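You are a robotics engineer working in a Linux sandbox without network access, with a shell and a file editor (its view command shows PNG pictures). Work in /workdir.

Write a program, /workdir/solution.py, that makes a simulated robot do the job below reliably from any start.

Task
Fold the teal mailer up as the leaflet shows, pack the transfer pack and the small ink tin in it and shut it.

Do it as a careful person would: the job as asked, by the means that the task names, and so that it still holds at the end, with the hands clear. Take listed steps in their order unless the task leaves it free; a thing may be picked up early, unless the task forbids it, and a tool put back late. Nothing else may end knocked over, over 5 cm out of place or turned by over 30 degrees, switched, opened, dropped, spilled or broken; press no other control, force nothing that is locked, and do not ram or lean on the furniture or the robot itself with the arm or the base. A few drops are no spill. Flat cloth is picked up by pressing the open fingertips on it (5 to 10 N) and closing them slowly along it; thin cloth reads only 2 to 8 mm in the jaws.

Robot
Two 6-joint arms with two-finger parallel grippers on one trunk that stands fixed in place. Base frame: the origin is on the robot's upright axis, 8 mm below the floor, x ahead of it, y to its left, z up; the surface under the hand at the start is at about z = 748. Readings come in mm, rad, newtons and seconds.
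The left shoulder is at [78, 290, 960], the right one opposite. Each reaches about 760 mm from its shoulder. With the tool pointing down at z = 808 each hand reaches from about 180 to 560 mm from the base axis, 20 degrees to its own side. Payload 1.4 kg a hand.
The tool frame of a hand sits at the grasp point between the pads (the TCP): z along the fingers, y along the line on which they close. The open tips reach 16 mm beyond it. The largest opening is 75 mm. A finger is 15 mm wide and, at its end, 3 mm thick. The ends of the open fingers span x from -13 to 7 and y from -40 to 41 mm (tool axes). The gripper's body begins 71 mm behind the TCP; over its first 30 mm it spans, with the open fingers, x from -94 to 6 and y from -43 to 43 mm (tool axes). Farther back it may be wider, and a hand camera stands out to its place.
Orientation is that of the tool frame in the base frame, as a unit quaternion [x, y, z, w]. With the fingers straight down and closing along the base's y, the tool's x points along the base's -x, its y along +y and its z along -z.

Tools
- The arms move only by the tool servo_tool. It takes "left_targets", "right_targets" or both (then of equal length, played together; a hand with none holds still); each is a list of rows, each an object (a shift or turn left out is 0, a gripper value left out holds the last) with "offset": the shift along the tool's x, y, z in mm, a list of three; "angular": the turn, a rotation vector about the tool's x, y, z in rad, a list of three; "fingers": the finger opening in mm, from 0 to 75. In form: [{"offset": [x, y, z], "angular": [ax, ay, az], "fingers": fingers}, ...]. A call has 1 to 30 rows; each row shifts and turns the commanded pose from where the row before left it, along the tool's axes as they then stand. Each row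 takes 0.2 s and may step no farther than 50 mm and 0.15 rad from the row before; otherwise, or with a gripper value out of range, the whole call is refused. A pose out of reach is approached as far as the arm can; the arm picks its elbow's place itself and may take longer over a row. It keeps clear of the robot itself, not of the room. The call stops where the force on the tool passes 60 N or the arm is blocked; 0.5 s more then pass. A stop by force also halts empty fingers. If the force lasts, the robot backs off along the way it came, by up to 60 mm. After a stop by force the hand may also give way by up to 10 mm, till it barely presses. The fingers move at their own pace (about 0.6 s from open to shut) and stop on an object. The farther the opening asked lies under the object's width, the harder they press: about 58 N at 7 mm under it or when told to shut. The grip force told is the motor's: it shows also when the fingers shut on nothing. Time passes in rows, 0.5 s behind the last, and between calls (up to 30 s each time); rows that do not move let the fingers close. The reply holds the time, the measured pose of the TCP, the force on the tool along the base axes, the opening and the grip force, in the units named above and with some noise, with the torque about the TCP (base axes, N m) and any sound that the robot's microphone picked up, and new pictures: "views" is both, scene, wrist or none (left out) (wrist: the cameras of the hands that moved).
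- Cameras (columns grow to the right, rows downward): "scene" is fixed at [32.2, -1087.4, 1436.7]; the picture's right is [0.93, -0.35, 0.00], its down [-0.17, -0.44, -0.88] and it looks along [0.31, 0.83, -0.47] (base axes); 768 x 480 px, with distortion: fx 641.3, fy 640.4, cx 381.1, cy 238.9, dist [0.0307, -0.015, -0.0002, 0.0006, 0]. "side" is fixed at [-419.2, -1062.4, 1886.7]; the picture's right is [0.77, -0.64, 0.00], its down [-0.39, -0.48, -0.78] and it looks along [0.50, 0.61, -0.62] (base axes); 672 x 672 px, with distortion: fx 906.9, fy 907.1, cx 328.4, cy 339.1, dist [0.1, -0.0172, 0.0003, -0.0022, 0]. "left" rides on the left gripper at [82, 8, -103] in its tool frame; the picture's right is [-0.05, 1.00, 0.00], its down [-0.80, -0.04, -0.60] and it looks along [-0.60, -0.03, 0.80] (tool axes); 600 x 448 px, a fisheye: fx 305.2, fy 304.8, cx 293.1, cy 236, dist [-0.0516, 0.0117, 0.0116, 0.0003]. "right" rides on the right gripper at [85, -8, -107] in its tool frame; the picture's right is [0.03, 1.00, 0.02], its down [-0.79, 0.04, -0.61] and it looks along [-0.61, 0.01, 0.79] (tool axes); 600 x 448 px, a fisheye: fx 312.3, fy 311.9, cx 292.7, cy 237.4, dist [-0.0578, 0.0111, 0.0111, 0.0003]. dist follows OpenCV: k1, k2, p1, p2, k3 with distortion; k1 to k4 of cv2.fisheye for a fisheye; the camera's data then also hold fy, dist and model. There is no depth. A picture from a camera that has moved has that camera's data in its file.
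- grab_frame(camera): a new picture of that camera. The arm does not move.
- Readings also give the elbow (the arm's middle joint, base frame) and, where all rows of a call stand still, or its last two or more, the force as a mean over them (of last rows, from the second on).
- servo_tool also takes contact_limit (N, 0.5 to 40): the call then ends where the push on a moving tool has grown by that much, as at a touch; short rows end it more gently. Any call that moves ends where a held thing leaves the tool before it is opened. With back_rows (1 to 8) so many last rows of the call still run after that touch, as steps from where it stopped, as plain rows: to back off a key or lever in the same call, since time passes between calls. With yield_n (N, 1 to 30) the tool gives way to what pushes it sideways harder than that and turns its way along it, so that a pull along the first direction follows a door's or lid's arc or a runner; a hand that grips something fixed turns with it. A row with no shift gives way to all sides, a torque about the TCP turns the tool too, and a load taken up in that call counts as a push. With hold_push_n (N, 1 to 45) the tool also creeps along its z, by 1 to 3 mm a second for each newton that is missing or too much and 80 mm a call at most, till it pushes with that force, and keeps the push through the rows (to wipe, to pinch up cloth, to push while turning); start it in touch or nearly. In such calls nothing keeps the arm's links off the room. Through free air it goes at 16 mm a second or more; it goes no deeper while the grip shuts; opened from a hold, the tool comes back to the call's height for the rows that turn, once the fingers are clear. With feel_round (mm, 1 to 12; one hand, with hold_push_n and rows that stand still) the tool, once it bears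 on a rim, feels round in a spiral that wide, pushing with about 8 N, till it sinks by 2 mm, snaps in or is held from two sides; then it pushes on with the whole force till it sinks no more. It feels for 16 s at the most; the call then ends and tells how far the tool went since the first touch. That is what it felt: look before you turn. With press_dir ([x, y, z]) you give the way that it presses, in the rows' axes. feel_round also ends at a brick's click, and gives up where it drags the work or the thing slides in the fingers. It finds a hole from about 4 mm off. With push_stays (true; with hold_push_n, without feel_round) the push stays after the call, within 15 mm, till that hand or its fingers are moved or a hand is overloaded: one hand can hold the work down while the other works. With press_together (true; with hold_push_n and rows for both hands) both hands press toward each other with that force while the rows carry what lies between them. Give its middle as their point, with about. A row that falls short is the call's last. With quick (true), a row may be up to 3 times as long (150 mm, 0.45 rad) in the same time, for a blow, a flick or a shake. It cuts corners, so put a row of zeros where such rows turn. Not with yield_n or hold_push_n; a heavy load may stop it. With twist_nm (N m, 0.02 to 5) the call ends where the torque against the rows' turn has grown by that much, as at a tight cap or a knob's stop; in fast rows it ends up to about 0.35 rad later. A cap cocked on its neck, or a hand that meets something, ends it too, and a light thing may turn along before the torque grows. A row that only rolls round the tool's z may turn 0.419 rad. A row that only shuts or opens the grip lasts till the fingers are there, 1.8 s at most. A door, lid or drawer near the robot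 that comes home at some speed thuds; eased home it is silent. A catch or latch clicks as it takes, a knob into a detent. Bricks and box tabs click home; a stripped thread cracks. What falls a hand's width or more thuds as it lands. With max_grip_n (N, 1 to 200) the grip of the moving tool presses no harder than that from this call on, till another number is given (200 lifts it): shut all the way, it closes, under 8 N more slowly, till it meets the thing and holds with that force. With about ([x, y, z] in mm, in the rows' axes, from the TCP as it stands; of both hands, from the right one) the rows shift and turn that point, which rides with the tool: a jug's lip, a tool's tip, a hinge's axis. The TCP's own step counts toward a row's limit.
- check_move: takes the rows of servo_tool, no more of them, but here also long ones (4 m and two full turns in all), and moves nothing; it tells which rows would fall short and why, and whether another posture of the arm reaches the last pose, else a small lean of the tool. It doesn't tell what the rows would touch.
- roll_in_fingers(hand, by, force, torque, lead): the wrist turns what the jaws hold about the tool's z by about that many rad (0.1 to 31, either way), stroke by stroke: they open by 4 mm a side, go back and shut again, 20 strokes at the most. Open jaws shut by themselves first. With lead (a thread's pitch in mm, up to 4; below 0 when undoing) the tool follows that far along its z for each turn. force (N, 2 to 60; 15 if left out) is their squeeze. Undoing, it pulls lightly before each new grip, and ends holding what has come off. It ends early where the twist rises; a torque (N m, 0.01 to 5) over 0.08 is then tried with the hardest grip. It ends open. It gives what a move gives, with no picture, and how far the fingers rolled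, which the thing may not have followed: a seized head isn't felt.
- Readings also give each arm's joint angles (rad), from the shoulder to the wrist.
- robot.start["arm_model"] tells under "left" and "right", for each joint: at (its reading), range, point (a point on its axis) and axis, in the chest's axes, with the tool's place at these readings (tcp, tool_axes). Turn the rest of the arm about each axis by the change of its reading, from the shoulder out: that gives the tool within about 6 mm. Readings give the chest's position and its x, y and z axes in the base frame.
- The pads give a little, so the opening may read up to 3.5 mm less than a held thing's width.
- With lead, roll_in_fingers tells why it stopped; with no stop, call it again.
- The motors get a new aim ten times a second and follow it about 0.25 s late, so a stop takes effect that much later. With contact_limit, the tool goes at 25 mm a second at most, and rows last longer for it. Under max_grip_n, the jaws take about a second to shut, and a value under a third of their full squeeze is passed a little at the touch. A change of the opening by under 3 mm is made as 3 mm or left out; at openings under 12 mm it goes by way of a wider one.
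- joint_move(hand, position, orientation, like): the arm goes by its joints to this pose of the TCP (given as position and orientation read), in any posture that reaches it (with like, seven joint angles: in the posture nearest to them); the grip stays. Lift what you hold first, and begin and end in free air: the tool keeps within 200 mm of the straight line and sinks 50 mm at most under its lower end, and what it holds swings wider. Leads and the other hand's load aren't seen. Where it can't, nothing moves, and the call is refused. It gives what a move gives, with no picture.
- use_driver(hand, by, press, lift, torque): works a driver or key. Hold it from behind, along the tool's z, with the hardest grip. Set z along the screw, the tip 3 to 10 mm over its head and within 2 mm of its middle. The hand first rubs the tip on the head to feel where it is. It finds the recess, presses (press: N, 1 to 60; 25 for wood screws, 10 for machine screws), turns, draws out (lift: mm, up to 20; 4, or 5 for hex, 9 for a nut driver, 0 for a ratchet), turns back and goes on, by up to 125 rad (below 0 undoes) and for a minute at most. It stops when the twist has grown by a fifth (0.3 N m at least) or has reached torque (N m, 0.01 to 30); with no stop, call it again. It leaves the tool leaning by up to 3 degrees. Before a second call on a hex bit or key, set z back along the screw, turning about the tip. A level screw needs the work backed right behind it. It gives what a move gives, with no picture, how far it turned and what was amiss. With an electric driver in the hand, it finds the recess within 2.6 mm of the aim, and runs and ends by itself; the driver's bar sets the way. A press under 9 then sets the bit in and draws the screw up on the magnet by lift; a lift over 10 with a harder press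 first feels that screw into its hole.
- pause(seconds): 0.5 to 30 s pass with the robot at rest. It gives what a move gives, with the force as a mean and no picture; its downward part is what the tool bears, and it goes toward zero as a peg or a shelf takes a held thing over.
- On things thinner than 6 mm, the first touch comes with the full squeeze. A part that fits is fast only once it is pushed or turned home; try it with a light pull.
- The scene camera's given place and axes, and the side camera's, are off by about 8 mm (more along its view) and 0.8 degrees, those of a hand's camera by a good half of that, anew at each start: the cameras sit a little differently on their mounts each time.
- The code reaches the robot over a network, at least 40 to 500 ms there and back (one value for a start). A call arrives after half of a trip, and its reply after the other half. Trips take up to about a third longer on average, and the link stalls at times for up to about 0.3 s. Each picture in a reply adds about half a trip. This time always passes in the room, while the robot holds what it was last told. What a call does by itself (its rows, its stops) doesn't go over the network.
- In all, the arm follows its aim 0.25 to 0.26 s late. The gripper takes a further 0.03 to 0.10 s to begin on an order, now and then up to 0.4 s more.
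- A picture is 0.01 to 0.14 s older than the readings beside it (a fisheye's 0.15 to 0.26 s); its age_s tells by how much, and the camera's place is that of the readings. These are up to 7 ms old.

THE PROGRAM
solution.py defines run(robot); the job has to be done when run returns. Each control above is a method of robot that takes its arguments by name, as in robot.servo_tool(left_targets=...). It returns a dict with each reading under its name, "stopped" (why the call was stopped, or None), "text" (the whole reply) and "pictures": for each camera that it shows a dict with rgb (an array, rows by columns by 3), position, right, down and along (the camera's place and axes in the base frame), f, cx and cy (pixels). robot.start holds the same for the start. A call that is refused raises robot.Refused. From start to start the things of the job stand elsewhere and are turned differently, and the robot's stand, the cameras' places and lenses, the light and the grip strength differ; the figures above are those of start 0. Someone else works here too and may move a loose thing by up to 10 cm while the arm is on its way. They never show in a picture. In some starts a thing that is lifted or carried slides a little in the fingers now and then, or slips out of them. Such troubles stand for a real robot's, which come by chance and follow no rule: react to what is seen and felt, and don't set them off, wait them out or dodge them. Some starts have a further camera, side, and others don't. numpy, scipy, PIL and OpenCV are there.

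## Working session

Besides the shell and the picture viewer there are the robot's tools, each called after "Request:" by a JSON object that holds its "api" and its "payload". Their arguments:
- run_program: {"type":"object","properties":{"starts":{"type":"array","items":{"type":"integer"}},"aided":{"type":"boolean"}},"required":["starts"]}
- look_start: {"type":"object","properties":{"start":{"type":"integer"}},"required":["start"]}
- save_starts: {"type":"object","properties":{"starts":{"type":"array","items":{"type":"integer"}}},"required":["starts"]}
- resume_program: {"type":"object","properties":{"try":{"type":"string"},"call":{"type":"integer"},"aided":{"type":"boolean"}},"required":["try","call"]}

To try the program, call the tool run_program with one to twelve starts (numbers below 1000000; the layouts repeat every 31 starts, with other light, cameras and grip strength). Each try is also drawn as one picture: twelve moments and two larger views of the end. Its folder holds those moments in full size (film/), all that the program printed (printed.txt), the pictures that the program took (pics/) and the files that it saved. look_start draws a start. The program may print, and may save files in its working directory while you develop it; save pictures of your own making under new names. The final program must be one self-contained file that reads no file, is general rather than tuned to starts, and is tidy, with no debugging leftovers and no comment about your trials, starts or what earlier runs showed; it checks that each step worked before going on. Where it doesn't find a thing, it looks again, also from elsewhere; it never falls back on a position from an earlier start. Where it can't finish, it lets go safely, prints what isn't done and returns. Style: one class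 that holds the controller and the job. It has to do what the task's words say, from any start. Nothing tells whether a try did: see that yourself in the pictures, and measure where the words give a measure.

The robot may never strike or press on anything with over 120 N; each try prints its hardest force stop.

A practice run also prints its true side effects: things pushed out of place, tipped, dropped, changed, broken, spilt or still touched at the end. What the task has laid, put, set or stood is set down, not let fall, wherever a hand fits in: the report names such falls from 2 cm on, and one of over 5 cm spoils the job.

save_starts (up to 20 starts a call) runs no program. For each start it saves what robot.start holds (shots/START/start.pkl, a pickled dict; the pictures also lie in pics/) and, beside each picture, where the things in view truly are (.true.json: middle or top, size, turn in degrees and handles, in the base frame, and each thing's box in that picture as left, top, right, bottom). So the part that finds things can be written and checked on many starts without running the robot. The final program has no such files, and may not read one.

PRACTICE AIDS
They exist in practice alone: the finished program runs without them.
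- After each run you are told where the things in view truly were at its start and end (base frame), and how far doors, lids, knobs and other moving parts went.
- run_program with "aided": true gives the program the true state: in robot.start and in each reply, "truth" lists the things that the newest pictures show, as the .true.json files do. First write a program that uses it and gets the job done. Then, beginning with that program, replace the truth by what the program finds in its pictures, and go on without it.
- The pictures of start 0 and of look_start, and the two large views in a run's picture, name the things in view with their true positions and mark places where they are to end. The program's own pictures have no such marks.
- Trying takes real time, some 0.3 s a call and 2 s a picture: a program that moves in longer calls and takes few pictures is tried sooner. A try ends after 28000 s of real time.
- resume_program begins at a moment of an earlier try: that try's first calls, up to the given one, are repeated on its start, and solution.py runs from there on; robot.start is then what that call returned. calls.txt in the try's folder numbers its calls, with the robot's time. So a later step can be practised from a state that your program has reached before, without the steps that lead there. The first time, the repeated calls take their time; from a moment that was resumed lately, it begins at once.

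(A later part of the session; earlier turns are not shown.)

```bash
cd /workdir && cat src/p6_folding.py src/p22_strokes.py
```

```text
    # ---------------------------------------------------------- bending card

    def hold(self, hand, spot, tool, press=20, other=None):
        """Presses the mailer on the table at a spot, while the other hand may go to a stance."""
        down = self.stance(hand, (*spot, 3), tool, push=-UP)
        self.let_go()
        self.move({hand: [raised(down, 75), raised(down, 12)], **({OTHER[hand]: [other]} if other else {})})
        self.go(hand, pushing(down, 0), pushing(down, press), step=12)

    def let_go(self):
        for hand in HANDS:
            if self.goal[hand].push.any():
                self.go(hand, pushing(self.goal[hand], 0), raised(self.goal[hand], 75))

    def shortfall(self, hand):
        """The force that it takes to keep the fingertips as far from their goal as they are."""
        tip, points, axes = forward(self.chain[hand], self.aimed[hand])
        lever = np.cross(axes, tip[:3, 3] - points)
        return np.linalg.solve(lever.T @ (lever / STIFFNESS[:, None]), (self.goal[hand].pose - self.tip(hand))[:3, 3])

    def braced(self, hand, stances, step=14):
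        """Moves a hand while the other, if it is pressing the mailer down, pushes back against it."""
        held = self.goal[OTHER[hand]]
        counter = [held._replace(push=np.r_[-0.7 * s.push[:2], held.push[2]]) for s in stances]
        self.move({hand: stances, **({OTHER[hand]: counter} if held.push[2] < 0 else {})}, step)

    def bend(self, hand, stance_at, stages, force=2.5, most=20.0):
        """Pushes a panel along a path, stage by stage, learning from the hand's lag how hard to push.

        The path's stances carry the direction of the push.
        """
        for a, b in zip(stages, stages[1:]):
            self.braced(hand, [pushing(stance_at(angle), force) for angle in ((a + b) / 2, b)])
            force = np.clip(force + self.shortfall(hand) @ stance_at(b).push + 0.7, 1, most)

    def unbend(self, hand, stance_at, start, end):
        """Goes back along the path with the panel as it springs back."""
        force = np.linalg.norm(self.goal[hand].push)
        self.braced(hand, [pushing(stance_at(start + share * (end - start)), force * max(0, 0.8 - share))
                           for share in np.linspace(0.2, 1, 5)], 20)

    def pry(self, hand, edge_at, top, lean=8, grab=6):
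        """Lifts a flat panel by one fingertip against its edge, far enough for its crease to keep a set."""
        def at(angle, out=0, rise=0, inward=0, down=0):
            point = edge_at(angle) + (out, 0, rise - 1.2)
            return self.stance(hand, point, rot([0, 6 * DEG, 0]) @ aim(-90, lean, -90), 60, -1, (-inward * grab / 6, 0, -down))

        self.travel(hand, at(0, 4, 30))
        self.go(hand, at(0, 4, 3), at(0, 4, down=2), step=10)
        self.go(hand, *[at(0, inward=f, down=2) for f in (2, 4, 6)], at(0, inward=6, down=1),
                *[at(s * top, inward=f, down=d) for s, f, d in ((0.16, 6, 0), (0.33, 6, -1), (0.6, 5, 0), (1, 4, 2))],
                at(top, inward=3, down=2), at(0.6 * top), at(0.45 * top, 12), step=14)

    def turn_over(self, hand, on_flap, top, lean, grab=6, lifted=75, low=17):
        """Lifts a flap at the blank's side and pushes it inward. on_flap(back from its edge, z, angle) is a point on it."""
        def at(angle, out=0):
            over, past = np.interp(angle, (70, 95), (0, 1)), max(angle - 90, 0) * DEG
            point = (1 - over) * (on_flap(0, -2, angle) + (out, 0, -14)) + over * on_flap(14, -4, angle)
            tool = rot([0, np.interp(angle, (90, 150), (10, 22)) * DEG, 0]) @ aim(-90, lean, -90)
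            return self.stance(hand, point, tool, np.interp(angle, (70, 130), (70, 25)), -1, (-np.cos(past), 0, -np.sin(past)))

        self.pry(hand, lambda angle: on_flap(0, 0, angle), lifted, lean, grab)
        self.go(hand, pushing(at(low + 3, 12), 0), pushing(at(low), 0))
        self.bend(hand, at, [a for a in (low, 50, 85, 120, 150, 177) if a < top] + [top], force=1.5)
        self.unbend(hand, at, top, top / 3)
        self.go(hand, raised(at(top / 3), 50))

    def crease(self, hand, flap):
        """Folds a wing or a back ear of the flat blank right over, so that it springs back to upright."""
        panel = f"right {flap}"
        edge, y, lean, spot, tool = {"wing": (146.5, 192, 30, (55, 160), aim(-60, 34, -35)),
                                     "back ear": (157, 88, 14, (40, 66), aim(-80, 24, -25))}[flap]
        self.hold(OTHER[hand], spot, tool, other=self.overview(hand))
        self.look(hand)
        self.turn_over(hand, lambda back, z, angle: placed(panel, (edge - back, y, z), {panel: angle}), 178, lean)
        self.angles[f"{hand} {flap}"] = 90.0

    def lift_front(self, hand):
        """Raises the front wall a little by its ear."""
        ear = "right front ear"

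        def at(angle, opening=0, out=0, bent=48):
            tool = rot([-angle * DEG, 0, 0]) @ rot([0, 42 * DEG, 0]) @ aim(-90, 12, -90)
            return self.stance(hand, placed(ear, (135 + out, -97, 0), {"front": angle, ear: bent}), tool, opening)

        self.hold(OTHER[hand], (20, -10), aim(-90, 25, 0), other=self.overview(hand))
        self.look(hand)
        self.pry(hand, lambda angle: placed(ear, (157, -90, 0), {ear: angle}), 75)
        self.go(hand, at(0, 40, 35, 40), at(0, 40, 0, 40), at(0, 8), at(0), at(0), at(0))
        if self.width(hand) < 1:
            raise RuntimeError("the front wall's ear wasn't caught")
        self.go(hand, *[at(angle) for angle in (18, 36, 53, 53, 53, 40, 25)], at(25, 20), at(25, 20, 50))
        self.angles.update({"front": 25.0, f"{hand} front ear": 32.0})

    def push_front(self, hand, start, top):
        """Pushes the front wall inward from one angle to another."""
        def at(angle, out=0):
            over, past = np.interp(angle, (70, 95), (0, 1)), max(angle - 90, 0) * DEG
            point = ((1 - over) * (placed("front", (22, -124.4, -2), {"front": angle}) - (0, out, 14))
                     + over * placed("front", (22, -111, -4), {"front": angle}))
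            tool = rot([np.interp(angle, (90, 150), (10, 22)) * DEG, 0, 0]) @ aim(0, 42, 0)
            return self.stance(hand, point, tool, np.interp(angle, (70, 130), (70, 25)), 1, (0, np.cos(past), -np.sin(past)))

        self.go(hand, raised(at(start, 12), 70), pushing(at(start, 12), 0))
        self.bend(hand, at, [start - 7] + [a for a in (45, 65, 85, 105, 125, 145, 162, 177) if start < a < top] + [top])
        self.unbend(hand, at, top, 0.4 * top)
        self.go(hand, raised(at(0.4 * top, 5), 70))
        self.angles["front"] = 0.5 * top

    def flatten_ear(self, hand):
        """Straightens the ear by which the front wall was lifted; bent, it would prop the wall up."""
        def at(wall, ear, off=0):
            point = placed("right front ear", (146, -85, 4 + off), {"front": wall, "right front ear": ear})
            return self.stance(hand, point, aim(-90, 5, 0))

        self.go(hand, raised(at(50, 30, 20), 50), at(50, 30, 20))
        self.go(hand, at(48, 15), at(45, 0), at(42, -12), at(50, 30, 20), step=10)
        self.go(hand, raised(at(50, 30, 20), 50))

    def turn_ear(self, hand, start, end):
        """Turns a front ear on the standing wall, pinched from above. The wrist needs two goes for all the way."""
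        ear = "right front ear"

        def at(angle, opening=0):
            point = placed(ear, (141, -95, 0), {"front": 88, ear: angle})
            return self.stance(hand, point, rot([2 * DEG, 0, 0]) @ aim(angle - 180 * (end > 90)), opening)

        rest = 0.56 * end - 6
        self.hold(OTHER[hand], (52, 25), aim(-80, 34, -5), other=raised(at(start, 40), 60))
        self.go(hand, at(start, 40), at(start, 8), at(start), at(start), at(start))
        self.go(hand, *[at(angle) for angle in np.linspace(start, end, 8)], at(end), at(end))
        self.go(hand, *[at(angle) for angle in np.linspace(end, rest, 5)], at(rest, 20), raised(at(rest, 20), 60))
        self.angles[f"{hand} front ear"] = rest

    def back_ear(self, hand, angle, lean, opening=0, out=0, press=0):
        """The stance that pinches an upright back ear, with the back wall at an angle."""
        tool = aim(-90, lean, -90)
        point = placed("right back ear", (134, 90, 0), {"back": angle, "right back ear": 90}) - out * tool[:, 2]
        return self.stance(hand, point, tool, opening, push=-press * UP)

    def lay_lid_back(self, hand, start, end):
        """Bends the lid back on the held back wall, which takes the wings out of the hands' way."""
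        def at(angle, force=0):
            tilt = (self.angles["back"] + angle) * DEG
            point = placed("lid", (15, 205, 3), {"back": self.angles["back"], "lid": angle})
            return self.stance(hand, point, aim(-85, 38, -70), push=(0, force * np.sin(tilt), -force * np.cos(tilt)))

        clear = self.stance(hand, (50, 30, 135), aim(-85, 38, -70))
        self.go(hand, clear, at(start + 10))
        self.go(hand, at(start - 25, 2.5), at(end, 3.5), at(end, 3.5), at(end / 2), step=14)
        self.angles["lid"] = end / 2
        self.go(hand, clear)

    def raise_back(self, hand):
        """Raises the back wall by its ears, hand over hand. The given hand is left holding it upright."""
        first, half = OTHER[hand], 44
        self.let_go()
        self.move({first: [self.back_ear(first, 0, 3, 50, 70)], hand: [self.back_ear(hand, half, 25, 0, 90)]})
        self.go(first, *[self.back_ear(first, 0, 3, opening) for opening in (50, 8, 0, 0, 0)])
        self.go(first, *[self.back_ear(first, a, 3 + a, press=2) for a in np.linspace(0, half, 4)])
        self.angles["back"] = half
        self.lay_lid_back(hand, 0, -56)
        self.go(hand, self.back_ear(hand, half, 3, 50, 70), *[self.back_ear(hand, half, 3, opening) for opening in (50, 8, 0, 0, 0)])
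        self.go(first, *[self.back_ear(first, half, 3 + half, opening) for opening in (0, 40)], self.back_ear(first, half, 35, 40, 100))
        self.go(hand, *[self.back_ear(hand, a, 3 + a - half, press=a / 8 - 2) for a in np.linspace(half, 91, 5)])
        self.angles["back"] = 90.0
        self.lay_lid_back(first, -25, -75)

    def lift_side(self, hand):
        def on_flap(back, z, angle):
            return placed("right inner", (234 - back, 8, z), {"right outer": angle / 2, "right top": angle / 4, "right inner": angle / 4})

        self.turn_over(hand, on_flap, 140, 25, grab=4.5, lifted=85, low=12)

    def roll_side(self, hand):
        """Rolls a side wall over the ears with the open fingers astride it, squeezes it and draws its tabs down."""
        def at(x, z, lean, opening, inward=0, down=0):
            tool = rot([0, lean * DEG, 0]) @ aim(-90, np.interp(z, (12, 45), (25, 38)) if x < 120 else 38, -90)
            return self.stance(hand, (x, min(3, (38 - z) / 1.5), z), tool, opening, -1, (-inward, 0, -down))

        self.clicks = 0
        self.go(hand, raised(at(270, 22, 40, 50), 78), at(270, 22, 40, 50))
        self.braced(hand, [at(215, 28, 40, 50), at(170, 50, 40, 50, 1.5), at(130, 52, 40, 56, 3, 1), at(106, 50, 40, 62, 5, 3)])
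        self.braced(hand, [at(106, 44, 20, 64, 4, 5), at(106, 32, 0, 60, 3, 5), at(108, 14, -4, 50, 2, 4)], 8)
        self.braced(hand, [at(108, 13, -4, 30, 1, 1), at(105, 13, -4, 12, 0, 2)] + [at(101, 13, -4, 0, 0, 3)] * 4, 8)
        self.go(hand, at(100, 12, 0, 0, 0, 3), at(100, 12, 0, 0, 0, 22))
        for grip in (10, 5, 2):
            if self.clicks < 2:
                self.go(hand, *[at(100, 12, 0, 0, 0, down) for down in (22, 22, 19, 22, 19, 22)], max_grip_n=grip)
        self.withdraw(hand)
        self.angles.update({f"{hand} {part}": 90.0 for part in ("outer", "top", "inner")})

    def press_side(self, hand):
        """Presses a rolled side wall home from above."""
        top = self.stance(hand, (100, -8, WALL + 3), aim(0), 44, push=-UP)
        self.go(hand, raised(top, 35), raised(top, 8))
        self.go(hand, pushing(top, 0), pushing(top, 20), pushing(top, 20), pushing(top, 0), raised(top, 35), step=12)

    def withdraw(self, hand, opening=30, by=90):
        """Opens the fingers and draws them back along their length."""
        eased = pushing(self.goal[hand], 0)
        self.go(hand, eased)
        self.go(hand, eased._replace(opening=opening), Stance(eased.pose @ shift(-0.15 * by, 0, -by), opening, eased.push), max_grip_n=200)

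    # ---------------------------------------------------------- shutting

    def on_wing(self, hand, lid, lean, opening=0, out=0, press=0):
        tool = aim(-90, lean, -90)
        point = placed("right wing", (126, 200, 0), {"back": 90, "lid": lid, "right wing": 90}) - out * tool[:, 2]
        return self.stance(hand, point, tool, opening, push=-press * UP)

    def on_tuck(self, hand, lid, tuck, opening=0, out=0):
        point = placed("tuck", (25, 262 + out, 0), {"back": 90, "lid": lid, "tuck": tuck})
        return self.stance(hand, point, rot([(lid + tuck) * DEG, 0, 0]) @ aim(0, 22, 0), opening)

    def astride(self, hand, lid, tuck, opening, force=0, slant=0):
        """Open fingers over the tuck flap's crease. The near tip pushes on the flap, slanted toward the crease."""
        point = placed("tuck", (20, 279, -2), {"back": 90, "lid": lid, "tuck": tuck})
        tool = rot([(lid - np.interp(tuck, (40, 100), (5, 27))) * DEG, 0, 0]) @ aim(0, 36, 0)
        return self.stance(hand, point - 4 * tool[:, 2], tool, opening, 1, rot([(lid + tuck + slant) * DEG, 0, 0]) @ (0, -force, 0))

    def steady(self, hand):
        """Holds the box down by the top of a side wall, leaning out of the lid's way."""
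        top = self.stance(hand, (101, -25, WALL + 4), rot([0, 30 * DEG, 0]) @ aim(-90, 15, -90), push=-UP)
        self.go(hand, moved(raised(top, 60), 35 * SIDE[hand] * self.floor[:3, 0]), raised(top, 10))
        self.go(hand, pushing(top, 0), pushing(top, 16), step=12)

    def crease_tuck(self, hand):
        """Bends the tuck flap, pinched by one hand, after the other has brought the lid up by its wing."""
        def wing(lid, *more, **named):
            return self.on_wing(helper, lid, 15 + lid - start, *more, **named)

        helper, start = OTHER[hand], self.angles["lid"]
        self.go(helper, wing(start, 50, 60), *[wing(start, opening) for opening in (50, 8, 0, 0, 0)])
        self.go(helper, *[wing(lid, press=4) for lid in np.linspace(start, 28, 6)], wing(16, press=2))
        self.angles["lid"] = 14
        self.go(hand, self.stance(hand, (150, 20, 250), aim(0, 32, 0), 50), self.on_tuck(hand, 14, 0, 50, 65))
        self.go(hand, *[self.on_tuck(hand, 14, 0, opening) for opening in (50, 8, 0, 0, 0)])
        self.withdraw(helper, 20, 50)
        self.steady(helper)
        self.go(hand, *[self.on_tuck(hand, *angles) for angles in ((12, 20), (6, 45), (0, 70), (-15, 100), (-15, 100),
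                                                                   (0, 70), (18, 54), (28, 50), (15, 50))])
        self.angles.update(lid=6, tuck=49)
        self.go(hand, self.on_tuck(hand, 15, 50, 30), self.on_tuck(hand, 15, 50, 30, 60))

    def tuck_in(self, hand):
        """Folds the tuck flap right under between the open fingers, and swings it down behind the front wall."""
        def at(*more):
            return self.astride(hand, *more)

        start = at(self.angles["lid"], self.angles["tuck"], 66)
        self.go(hand, raised(self.goal[hand], 30), raised(start, 22))
        self.settle()
        self.measure([self.view(hand)])
        self.go(hand, start, at(11, 75, 66, 2.5), at(16, 100, 60, 4.5), at(18, 115, 56, 5),
                at(20, 122, 40, 5), at(20, 128, 31, 4), at(20, 128, 31, 3), step=10)
        self.angles.update(lid=73, tuck=120)
        self.go(hand, *[at(lid, 128, 31, 2) for lid in (40, 58, 73)])

    def press_lid(self, hand):
        def at(lid, lean, opening, down=0):
            tool = rot([lean * DEG, 0, 0]) @ aim(0, 25, 0)
            return self.stance(hand, placed("lid", (20, 222, -2), {"back": 90, "lid": lid}) - 3 * tool[:, 2], tool, opening, -1, -down * UP)

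        self.go(hand, at(76, 20, 40, 1), at(78, 5, 50, 1), *[at(90, 5, 50, down) for down in (2, 6, 12, 12, 0)],
                raised(at(90, 5, 50), 50), step=10)
        self.angles.update(lid=90, tuck=90)


# ------------------------------------------------------------------ sliding the flat blank

MIDDLE = shift(y=55)                                  # of the smallest circle round the blank
RIM = EDGE_POINT[np.linalg.norm(EDGE_POINT - MIDDLE[:3, 3], axis=1) > 190][::4]
# The blank's inside corners: where a fingertip sits, the heading of the way out, the spread of pushes that it takes.
NOOKS = np.array([(s * x, y, 0, 90 - s * (90 - out), spread) for s in (1, -1)
                  for x, y, out, spread in ((114, 128, 20, 53), (163, 67, 45, 33), (163, -67, -45, 33), (95, 244, 36, 24))]
                 + [(0, -118, 0, -90, 40)])
FACING = np.array([[(a - b)[:3] @ heading(a[3]) > np.linalg.norm((a - b)[:3]) * np.cos(a[4] * DEG) for b in NOOKS] for a in NOOKS])
CAGES = np.argwhere(FACING & FACING.T)                # two fingertips in such a pair of nooks carry the blank along


def plan_strokes(floor, target, shoulders, ground, room):
    """Strokes that slide the blank to a place, or as near as can be: for each, the hands' nooks and the places on its way."""
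    def carried(points, states):
        turn = np.exp(1j * DEG * states[..., 2:])
        xy = states[..., :1] + 1j * states[..., 1:2] + turn * ((points - MIDDLE[:3, 3]) @ (1, 1j, 0))
        return np.stack([xy.real, xy.imag], -1)

    start = np.r_[(floor @ MIDDLE)[:2, 3], yaw_of(target) + wrap(yaw_of(floor) - yaw_of(target))]
    goal = np.r_[(target @ MIDDLE)[:2, 3], yaw_of(target)]
    least = min(8, *(look_up(room, apply(place, RIM)).min() - 4 for place in (floor, target)))
    beam = best = [(np.inf, start, 0, [])]
    for _ in range(5):
        options = []
        for _, state, effort, strokes in beam:
            ends = [np.r_[state[:2] + share * (goal - state)[:2] + (aside, 0), state[2] + turn * np.clip((goal - state)[2], -66, 66)]
                    for share in (0, 0.5, 1) for aside in (-70, -35, 0, 35) for turn in np.linspace(0, 1, 6)]
            ways = np.linspace(state, ends, 7, axis=1)
            tips = carried(NOOKS[:, :3], ways)
            margin = (tips[:, :, CAGES[:, 0], 1] - tips[:, :, CAGES[:, 1], 1]).min(1) - 90
            margin = np.where((NOOKS[CAGES, 0] == 0).any(1), np.minimum(margin, 2), margin)    # the shallow notch comes last
            for shoulder, nooks in zip(shoulders, CAGES.T):
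                reach = np.linalg.norm(tips - shoulder[:2], axis=3)
                farthest = np.where(np.gradient(reach, axis=1) > 1, 485, 580)    # a leaning fingertip jams when pushed outward
                spare = np.min([farthest - reach, reach - 185, tips[..., 0] - 195, look_up(ground, tips) - 22, look_up(room, tips) - 45], 0)
                margin = np.minimum(margin, spare.min(1)[:, nooks])
            fits = (look_up(room, carried(RIM, ways)).min((1, 2)) > least) & (look_up(ground, ways).min(1) > 50)
            for way, spare in zip(ways[fits], margin[fits]):
                if spare.max() > 0:
                    left, more = np.linalg.norm((way[-1] - goal) * (1, 1, 4)), effort + 0.2 * max(0, 30 - spare.max())
                    options.append((left, way[-1], more, strokes + [(CAGES[spare.argmax()], way)]))
        options = {tuple(o[1] // (15, 15, 4)): o for o in sorted(options, key=lambda o: -o[0] - o[2])}
        beam = sorted(options.values(), key=lambda o: o[0] + o[2])[:25]
        if beam and beam[0][0] < best[0][0] - 8:
            best = beam
        if best[0][0] < 8:
            break
    return [(NOOKS[cage], [flat_pose(x, y, floor[2, 3], yaw) @ inv(MIDDLE) for x, y, yaw in way]) for cage, way in best[0][3]]
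```

```bash
cd /workdir && cat src/p20_vision.py src/p21_tracking.py
```

```text
# ------------------------------------------------------------------ pictures

AGAINST_ROOM, CUT_EDGE, SHADE_STEP = range(3)         # how a panel's edge shows
GRID_CORNER, CELL = np.array([0.0, -850.0]), 6.0      # the grid in which the table is charted


def camera_pose(picture):
    u, _, vt = np.linalg.svd(np.array([picture["right"], picture["down"], picture["along"]], float).T)
    return pose(u @ vt, picture["position"])


def project(view, points, camera=None):
    c = apply(inv(view["pose"] if camera is None else camera), points)
    d = view["dist"]
    if view["model"] == "fisheye":
        r = np.maximum(np.hypot(c[..., 0], c[..., 1]), 1e-9)
        angle = np.arctan2(r, c[..., 2])
        a2 = np.minimum(angle, 1.4) ** 2
        scale = angle * (1 + a2 * (d[0] + a2 * (d[1] + a2 * (d[2] + a2 * d[3])))) / r
        x, y = c[..., 0] * scale, c[..., 1] * scale
    else:
        z = np.maximum(c[..., 2], 1.0)
        a, b = c[..., 0] / z, c[..., 1] / z
        r2 = np.minimum(a * a + b * b, 1.5)
        k = 1 + r2 * (d[0] + r2 * (d[1] + r2 * d[4]))
        x = a * k + 2 * d[2] * a * b + d[3] * (r2 + 2 * a * a)
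        y = b * k + d[2] * (r2 + 2 * b * b) + 2 * d[3] * a * b
    return np.clip(np.stack([view["f"] * x + view["cx"], view["fy"] * y + view["cy"]], -1), -1e4, 1e4)


def sample(image, uv):
    """Values of an image at an array of pixel positions; zero outside it."""
    grid = uv.astype(np.float32).reshape(len(uv), -1, 2)
    return cv2.remap(image, grid[..., 0], grid[..., 1], cv2.INTER_LINEAR).reshape(uv.shape[:-1] + image.shape[2:])


def make_view(picture, camera, hulls=(), balls=()):
    """A picture ready for measuring: its colours, its tealness, and where the robot doesn't hide it."""
    view = {k: picture[k] for k in ("f", "fy", "cx", "cy", "dist", "model")}
    rgb = cv2.GaussianBlur(picture["rgb"].astype(np.float32), (0, 0), 0.7)
    chroma = rgb[..., 1] + rgb[..., 2] - 2 * rgb[..., 0]
    view.update(pose=camera, rgb=rgb, chroma=chroma, teal=chroma / (rgb.sum(-1) + 20))
    clear = np.zeros(rgb.shape[:2], np.uint8)
    clear[3:-3, 3:-3] = 1
    if view["model"] == "fisheye":
        rows, columns = np.indices(clear.shape)
        clear[np.hypot(columns - view["cx"], rows - view["cy"]) > 1.02 * view["f"]] = 0
    for hull in hulls:
        dense = np.concatenate([(s * hull[:, None] + (1 - s) * hull[None]).reshape(-1, 3) for s in (0.25, 0.5)])
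        cv2.fillConvexPoly(clear, cv2.convexHull(project(view, dense).astype(np.int32)), 0)
    for *centre, radius in balls:
        ahead = apply(inv(camera), centre)
        if ahead[2] > 0:
            u, v = project(view, centre)
            cv2.circle(clear, (int(u), int(v)), int(view["f"] * np.arcsin(min(1, radius / np.linalg.norm(ahead)))), 0, -1)
    view["clear"] = cv2.erode(clear, np.ones((11, 11), np.uint8)).astype(np.float32)
    view["evidence"] = view["clear"] * np.where(view["teal"] > 0.24, 1, np.where(rgb.sum(-1) > 230, -1, -0.4)).astype(np.float32)
    return view


def outline_in(view, poses, numbers=np.arange(len(EDGE_PANEL))):
    """The edge samples that should show: numbers, points in the blank, pixels, normals, and how each shows."""
    eye = view["pose"][:3, 3]
    t = np.array(list(poses.values()))[EDGE_PANEL[numbers]]
    back = eye - np.einsum("nij,nj->ni", t[:, :3, :3], EDGE_POINT[numbers]) - t[:, :3, 3]
    distance, facing = np.linalg.norm(back, axis=1), (unit(back) * t[:, :3, 2]).sum(1)
    local = EDGE_POINT[numbers] + np.sign(facing)[:, None] * HALF_CARD * UP
    points = np.einsum("nij,nj->ni", t[:, :3, :3], local) + t[:, :3, 3]
    out = np.einsum("nij,nj->ni", t[:, :3, :3], EDGE_OUT[numbers])
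    along = np.cross(t[:, :3, 2], out)
    aside = unit(np.cross(along, points - eye))
    aside *= (np.sign((aside * out).sum(1)) * distance / view["f"])[:, None]
    probes = np.r_[points - 2.5 * aside, points + 0.7 * aside, points + 3 * aside + 2 * unit(aside)]
    within, *beyond = (card_depth(poses, eye, probes).reshape(3, -1) - 1) * distance
    kind = np.where(np.min(beyond, 0) == np.inf, AGAINST_ROOM, np.where((unit(back) * out).sum(1) > 0.25, CUT_EDGE, SHADE_STEP))
    shown = (np.abs(facing) > 0.12) & (np.min(beyond, 0) > 12) & (np.abs(within) < np.where(kind == AGAINST_ROOM, np.inf, 14))
    uv = project(view, points)
    tangent = project(view, points + along) - uv
    normal = unit(np.c_[tangent[:, 1], -tangent[:, 0]])
    normal *= np.sign(((project(view, points + aside) - uv) * normal).sum(1))[:, None]
    shown &= sample(view["clear"], uv) > 0.99
    return numbers[shown], local[shown], uv[shown], normal[shown], kind[shown]


def find_edges(view, uv, normal, kind, reach):
    """Along each normal, the offset in pixels to where a panel's teal ends; NaN where it doesn't."""
    if not len(uv):
        return np.zeros(0)
    s, kind = np.arange(-reach - 3, reach + 3.01, 0.5), kind[:, None]
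    grid = uv[:, None] + s[None, :, None] * normal[:, None]
    teal, chroma, clear = (sample(view[k], grid) for k in ("teal", "chroma", "clear"))
    drop = chroma[:, 5:-7] - chroma[:, 7:-5]
    drop = np.where(kind == SHADE_STEP, np.abs(drop), drop)
    ends = np.where(kind == AGAINST_ROOM, teal[:, 12:] < 0.45 * teal[:, :-12],
                    (drop > 3 + 0.08 * chroma[:, 6:-6]) & (np.abs(s[6:-6]) <= 5))
    score = drop * ends * (teal[:, :-12] > 0.2) * (clear[:, 12:] > 0.99) * (1 - 0.5 * np.abs(s[6:-6]) / reach)
    rows, k = np.arange(len(uv)), np.clip(score.argmax(1), 1, drop.shape[1] - 2)
    a, b, c = drop[rows, k - 1], drop[rows, k], drop[rows, k + 1]
    offset = s[k + 6] + 0.25 * np.clip((a - c) / np.minimum(a - 2 * b + c, -1e-3), -2, 2)
    return np.where(score[rows, k] > 3, offset, np.nan)


def fit_mailer(views, floor, angles, spread, loose=None, slack=(0.25, 0.8), reaches=(12, 8, 5, 3, 2)):
    """Pulls the model's outline onto the pictures' edges.

    spread: how far the floor may be off (x, y, z, yaw); loose: the same for creases, by name;
    slack: the same for each camera (degrees, mm).
    """
    loose = loose or {}
    own = 4 + len(loose)
    sigma = np.r_[spread, list(loose.values()), np.tile([slack[0] * DEG] * 3 + [slack[1]] * 3 + [0.3], len(views))]

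    def state(z):
        x = z * sigma
        bent = {**angles, **{name: angles[name] + a for name, a in zip(loose, x[4:own])}}
        rest = x[own:].reshape(-1, 7)
        return floor @ flat_pose(*x[:4]), bent, [v["pose"] @ twist(r) for v, r in zip(views, rest)], rest[:, 6]

    def misses(z, found):
        where, bent, cameras, bleed = state(z)
        poses = np.array(list(panel_poses(where, bent).values()))
        parts = []
        for view, camera, b, (numbers, local, target, normal) in zip(views, cameras, bleed, found):
            t = poses[EDGE_PANEL[numbers]]
            points = np.einsum("nij,nj->ni", t[:, :3, :3], local) + t[:, :3, 3]
            parts.append(((project(view, points, camera) - target) * normal).sum(1) + b)
        return np.concatenate(parts)

    z, eye = np.zeros(len(sigma)), np.eye(len(sigma))
    for reach in reaches:
        where, bent, cameras, _ = state(z)
        poses, found, expected = panel_poses(where, bent), [], []
        for view, camera in zip(views, cameras):
            numbers, local, uv, normal, kind = outline_in({**view, "pose": camera}, poses)
            offset = find_edges(view, uv, normal, kind, reach)
            ok = np.isfinite(offset)
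            found.append((numbers[ok], local[ok], uv[ok] + offset[ok, None] * normal[ok], normal[ok]))
            expected.append(numbers[ok | (kind != SHADE_STEP)])
        scale = max(0.7, reach / 4)
        for _ in range(3):
            r = misses(z, found)
            j = np.array([(misses(z + 1e-3 * e, found) - r) / 1e-3 for e in eye]).T
            step = np.zeros(len(z))
            for _ in range(4):
                w = 1 / (scale ** 2 + (r + j @ step) ** 2) / 2
                information = j.T @ (j * w[:, None]) + eye
                step = -np.linalg.solve(information, j.T @ (w * r) + z)
            z = z + step
    where, bent, cameras, _ = state(z)
    matched = np.concatenate([f[0] for f in found])[np.abs(misses(z, found)) < 1.6]
    hits, due = (np.bincount(EDGE_PANEL[n], minlength=len(PANELS)) for n in (matched, np.concatenate(expected)))
    covariance = np.linalg.inv(information) * np.outer(sigma, sigma)
    return {"floor": where, "angles": bent, "cameras": cameras, "covariance": covariance,
            "hits": dict(zip(PANELS, hits)), "due": dict(zip(PANELS, due)),
            "count": hits.sum(), "share": hits.sum() / max(due.sum(), 1)}


def table_grid(z, cell):
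    """Points of the table's plane in front of the robot, rows along x and columns along y."""
    x, y = np.meshgrid(np.arange(0, 1100, cell), np.arange(0, 1600, cell), indexing="ij")
    return np.stack([x + GRID_CORNER[0], y + GRID_CORNER[1], np.full(x.shape, z)], -1)


def search_blank(view, z):
    """The flat blank's best rough place in a picture, and how much of it is seen there (0 to 1)."""
    grid, half = table_grid(z, CELL), 54
    evidence = np.pad(sample(view["evidence"], project(view, grid)), half)
    best = (0.0, None)
    for yaw in range(0, 360, 4):
        shape = np.zeros((2 * half + 1,) * 2, np.float32)
        for _, _, _, outline in PANELS.values():
            corners = outline @ rot([0, 0, yaw * DEG])[:2, :2].T / CELL + half
            cv2.fillConvexPoly(shape, np.round(corners[:, ::-1] * 16).astype(np.int32), 1.0, shift=4)
        _, score, _, (column, row) = cv2.minMaxLoc(cv2.matchTemplate(evidence, shape / shape.sum(), cv2.TM_CCORR))
        if score > best[0]:
            best = (score, flat_pose(*grid[row, column], yaw))
    return best[::-1]


def sight_blank(view, floor, rough):
    """The camera's pose in the flat blank's frame, with a weight matrix; None if the blank doesn't fit."""
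    fit = fit_mailer([view], floor, dict.fromkeys(PANELS, 0.0), [1e-3] * 4, slack=(4, 25),
                     reaches=(30, 22, 14, 8, 5, 3, 2, 2) if rough else (16, 10, 5, 3, 2, 2))
    if fit["count"] < 70 or fit["share"] < 0.65:
        return None
    covariance = fit["covariance"][4:10, 4:10] + np.diag([(0.15 * DEG) ** 2] * 3 + [0.7 ** 2] * 3)
    return inv(floor) @ fit["cameras"][0], np.linalg.cholesky(np.linalg.inv(covariance)).T


# ------------------------------------------------------------------ the table and the things on it

Thing = namedtuple("Thing", "centre yaw length width")
PACK, TIN = "transfer pack", "small ink tin"
THING_HEIGHT = 18.0
THING_SIZES = {PACK: ((84, 124), (43, 69), (0.85, 1.01)), TIN: ((41, 68), (40, 65), (0.68, 0.89))}  # length, width, fill


def on_plane(view, uv, z):
    """Where the rays through a fisheye's pixels meet a level plane."""
    xy = (uv - (view["cx"], view["cy"])) / (view["f"], view["fy"])
    angles = np.linspace(0, 1.4, 100)
    angle = np.interp(np.linalg.norm(xy, axis=1), angles * np.polyval([*view["dist"][::-1], 1], angles ** 2), angles)
    rays = np.c_[unit(xy) * np.sin(angle)[:, None], np.cos(angle)] @ view["pose"][:3, :3].T
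    return view["pose"][:3, 3] + rays * (z - view["pose"][2, 3]) / np.minimum(rays[:, 2:], -0.05)


def off_table_colour(view, z):
    """How each pixel's two hues and its brightness differ from the bare table's; the table stays within 1."""
    def terms(uv):
        u, v = np.moveaxis((uv - (view["cx"], view["cy"])) / view["f"], -1, 0)
        return np.stack([np.full(u.shape, 5.0), u, v, u * u, u * v, v * v], -1)

    red, green, blue = np.moveaxis(np.log(view["rgb"] + 8), -1, 0)
    colour = np.dstack([(red - green) / 0.06, (green - blue) / 0.09, green / 1.8])
    grid = table_grid(z, 10.0).reshape(-1, 3)
    grid = grid[(np.abs(grid[:, 0] - 480) < 220) & (np.abs(grid[:, 1]) < 650) & (unit(view["pose"][:3, 3] - grid)[:, 2] > 0.4)]
    uv = project(view, grid)
    uv = uv[(sample(view["clear"], uv) > 0.99) & (sample(view["teal"], uv) < 0.1)]
    if len(uv) < 30:
        return np.zeros(colour.shape)
    seen, a, shading = sample(colour, uv), terms(uv), np.zeros((6, 3))
    few = seen[::1 + len(seen) // 300]
    usual = few[(np.linalg.norm(few[:, None] - few, axis=2) < 0.5).sum(1).argmax()]
    for _ in range(4):
        near = np.linalg.norm(seen - usual - a @ shading, axis=1) < 0.8
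        shading = np.linalg.solve(a[near].T @ a[near] + 2 * np.eye(6), a[near].T @ (seen[near] - usual))
    off = colour - usual - terms(np.dstack(np.indices(red.shape)[::-1])) @ shading
    off[..., :2] /= 1 - 1.8 * np.clip(off[..., 2:], -0.6, 0)    # shadows have a hue of their own
    return off


def disc(size):
    return cv2.getStructuringElement(cv2.MORPH_ELLIPSE, (size, size))


def things_in(view, z):
    """The pack and the tin, where they show whole in a hand's picture, lying at a height."""
    odd = (np.linalg.norm(off_table_colour(view, z), axis=2) > 1.05) & (view["teal"] < 0.17)
    odd = cv2.morphologyEx(odd.astype(np.uint8), cv2.MORPH_OPEN, disc(3))
    contours = cv2.findContours(cv2.morphologyEx(odd, cv2.MORPH_CLOSE, disc(5)), cv2.RETR_LIST, cv2.CHAIN_APPROX_NONE)[0]
    for contour in contours:
        if cv2.contourArea(on_plane(view, contour[:, 0], z)[:, :2].astype(np.float32)) < 14000:
            cv2.drawContours(odd, [contour], 0, 1, -1)
    count, labels, stats, _ = cv2.connectedComponentsWithStats(cv2.morphologyEx(odd, cv2.MORPH_OPEN, disc(9)))
    found = {}
    for label in np.flatnonzero((stats[:, 4] > 250) & (stats[:, 4] < 45000)):
        uv = cv2.findContours((labels == label).astype(np.uint8), cv2.RETR_EXTERNAL, cv2.CHAIN_APPROX_NONE)[0][0][:, 0]
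        foot, top = (cv2.convexHull(on_plane(view, uv, z + h)[:, :2].astype(np.float32)) for h in (2, THING_HEIGHT))
        area, outline = cv2.intersectConvexConvex(foot, top)
        if area < 900 or sample(view["clear"], uv).mean() < 0.9:
            continue
        centre, sides, yaw = cv2.minAreaRect(outline)
        for name, limits in THING_SIZES.items():
            if all(low < x < high for x, (low, high) in zip((max(sides), min(sides), area / np.prod(sides)), limits)):
                found.setdefault(name, []).append(Thing(np.r_[centre, z], yaw + 90 * (sides[1] > sides[0]), max(sides), min(sides)))
    return found


def draw_blank(floors):
    """The cells of the table's grid that the flat blank covers at any of some places."""
    grid = table_grid(0, CELL)
    cells = np.zeros(grid.shape[:2], np.uint8)
    for floor in floors:
        for _, _, _, outline in PANELS.values():
            corners = (outline @ floor[:2, :2].T + floor[:2, 3] - grid[0, 0, :2]) / CELL
            cv2.fillConvexPoly(cells, np.round(corners[:, ::-1] * 16).astype(np.int32), 1, shift=4)
    return cells > 0


def distance_from(cells):
    """Each cell's distance from a region of the grid; below zero inside it."""
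    outside, inside = (cv2.distanceTransform(c.astype(np.uint8), cv2.DIST_L2, cv2.DIST_MASK_PRECISE) for c in (~cells, cells))
    return np.float32(CELL) * np.where(cells, 0.5 - inside, outside - 0.5)


def look_up(chart, points):
    cells = (np.asarray(points)[..., 1::-1] - GRID_CORNER[::-1]) / CELL
    return sample(chart, cells.reshape(-1, *cells.shape[-2:])).reshape(cells.shape[:-1])


def chart_table(views, floor, things):
    """Two charts of the table: how far each cell is from its edge, and from whatever else stands on it."""
    grid = table_grid(floor[2, 3] - HALF_CARD, CELL)
    votes = np.zeros(grid.shape[:2])
    for view in views:
        uv, steep = project(view, grid), unit(view["pose"][:3, 3] - grid)[..., 2]
        bare = sample(np.linalg.norm(off_table_colour(view, grid[0, 0, 2]), axis=2).astype(np.float32), uv) < 1.05
        votes += np.where(bare, 1.0, -0.7) * (sample(view["clear"], uv) > 0.99) * steep ** 2
    bare = cv2.morphologyEx((votes > 0).astype(np.uint8), cv2.MORPH_CLOSE, disc(5))
    loose = distance_from(draw_blank([floor])) < 14
    for thing in things:
        loose |= np.linalg.norm(grid - thing.centre, axis=2) < thing.length / 2 + 35
    labels = cv2.connectedComponents(cv2.morphologyEx(bare | loose, cv2.MORPH_OPEN, disc(9)))[1]
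    free = labels == np.median(labels[loose])
    top = cv2.fillConvexPoly(np.zeros_like(bare), cv2.convexHull(cv2.findNonZero(bare * (free & ~loose))), 1) > 0
    behind_edge = distance_from(~np.maximum.accumulate(top, axis=0)) > 70
    return distance_from(~top), distance_from(behind_edge & ~free)


# ------------------------------------------------------------------ following the mailer as it is folded

def fold_choices():
    """For each part of the mailer: its creases, and the sets of angles at which it may be found."""
    rolled = np.array([(0, 0, 0), (26, 0, 0), (44, 14, 0), (48, 36, 14), (50, 50, 52), (70, 60, 80), (90, 72, 90), (90, 88, 92)])
    rolling = np.concatenate([np.linspace(a, b, 6, endpoint=False) for a, b in zip(rolled, rolled[1:])] + [rolled[-1:]])
    backs = np.r_[np.mgrid[0:1, 0:91:6, -60:31:6].reshape(3, -1).T, np.mgrid[6:13:6, 24:55:6, -48:1:6].reshape(3, -1).T]
    choices = {"back": (["floor", "back", "lid"], backs), "front": (["front"], np.c_[0:120:3]),
               "lid": (["lid", "tuck"], np.mgrid[-58:91:4, -30:121:10].reshape(2, -1).T)}
    for side in HANDS:
        choices[f"{side} wall"] = ([f"{side} {part}" for part in ("outer", "top", "inner")], rolling)
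        for flap, least in (("front ear", -66), ("back ear", 0), ("wing", 0)):
            choices[f"{side} {flap}"] = ([f"{side} {flap}"], np.c_[least:115:3])
    return choices


FOLD_CHOICES = fold_choices()
PANEL_RIMS = [np.c_[np.linspace(o, np.roll(o, -1, 0), 4, endpoint=False, axis=1).reshape(-1, 2), np.zeros(4 * len(o))]
              for _, _, _, o in PANELS.values()]


def cover(views, floor, angles):
    """How well the model's silhouette covers the teal in the pictures, and nothing else."""
    rims = [apply(t, rim) for t, rim in zip(panel_poses(floor, angles).values(), PANEL_RIMS)]
    total = 0.0
    for view in views:
        evidence = view["evidence"][::2, ::2]
        mask = np.zeros(evidence.shape, np.uint8)
        for corners in np.split((project(view, np.concatenate(rims)) * 8).astype(np.int32), np.cumsum([len(r) for r in rims[:-1]])):
            cv2.fillPoly(mask, [corners], 1, shift=4)
        total += evidence[mask > 0].sum() / 12
    return total


def search_floor(views, floor, angles):
    """The rough place of a mailer that has been pushed."""
    def climb(place):
        best = cover(views, place, angles)
        for step in (40, 40, 40, 20, 20, 20, 10, 10, 10, 5, 5):
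            for x, y, yaw in step * np.r_[np.eye(3), -np.eye(3)] * (1, 1, 0.4):
                other = place @ flat_pose(x, y, 0, yaw)
                score = cover(views, other, angles)
                if score > best:
                    best, place = score, other
        return best, place

    return max((climb(floor @ flat_pose(0, 0, 0, yaw)) for yaw in (0, -40, 40)), key=lambda found: found[0])[1]


def search_fold(views, floor, angles, part):
    """The angles of one part that suit the pictures best; those expected, where the pictures don't tell."""
    creases, choices = FOLD_CHOICES[part]
    numbers = np.flatnonzero(np.isin(EDGE_PANEL, [list(PANELS).index(name) for name in creases]))

    def edges(bent):
        total = 0.0
        for view in views:
            _, _, uv, normal, kind = outline_in(view, panel_poses(floor, bent), numbers)
            total += (np.isfinite(find_edges(view, uv, normal, kind, 2)) - np.where(kind == SHADE_STEP, 0.3, 0.45)).sum()
        return total

    expected = [angles[name] for name in creases]
    options = [{**angles, **dict(zip(creases, choice))} for choice in [expected, *choices]]
    surprise = np.r_[0, 2 + 0.03 * np.abs(choices - expected).max(1)]
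    scores = np.array([cover(views, floor, bent) for bent in options]) - surprise
    likely = [k for k in np.argsort(-scores)[:50] if scores[k] > scores.max() - 18]
    return options[max(likely, key=lambda k: scores[k] + edges(options[k]))]


def track(views, floor, angles, parts):
    """Finds the mailer's place and folds in pictures, from where it should be. The named parts may be anywhere."""
    def fitted(place, bent, reaches):
        loose = {name: 2.5 for name, angle in bent.items() if abs(angle) > 4}
        return fit_mailer(views, place, bent, (6, 6, 1e-3, 3), loose, reaches=reaches)

    def searched(place, bent, named):
        fit = fitted(place, bent, (12, 7, 4, 2))
        place = fit["floor"] if fit["share"] > 0.45 else place
        for part, (creases, _) in FOLD_CHOICES.items():
            if part in named or (len(views) > 1 and any(fit["hits"][name] < 0.5 * fit["due"][name] - 2 for name in creases)):
                bent = search_fold(views, place, bent, part)
        return fitted(place, bent, (8, 5, 3, 2, 2))

    best = searched(floor, angles, parts)
    for _ in range(2):
        if best["share"] < 0.75:
            floor = search_floor(views, floor, angles)
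            other = searched(floor, angles, parts)
            best, angles = max(best, other, key=lambda fit: fit["count"] * fit["share"]), other["angles"]
    return best
```

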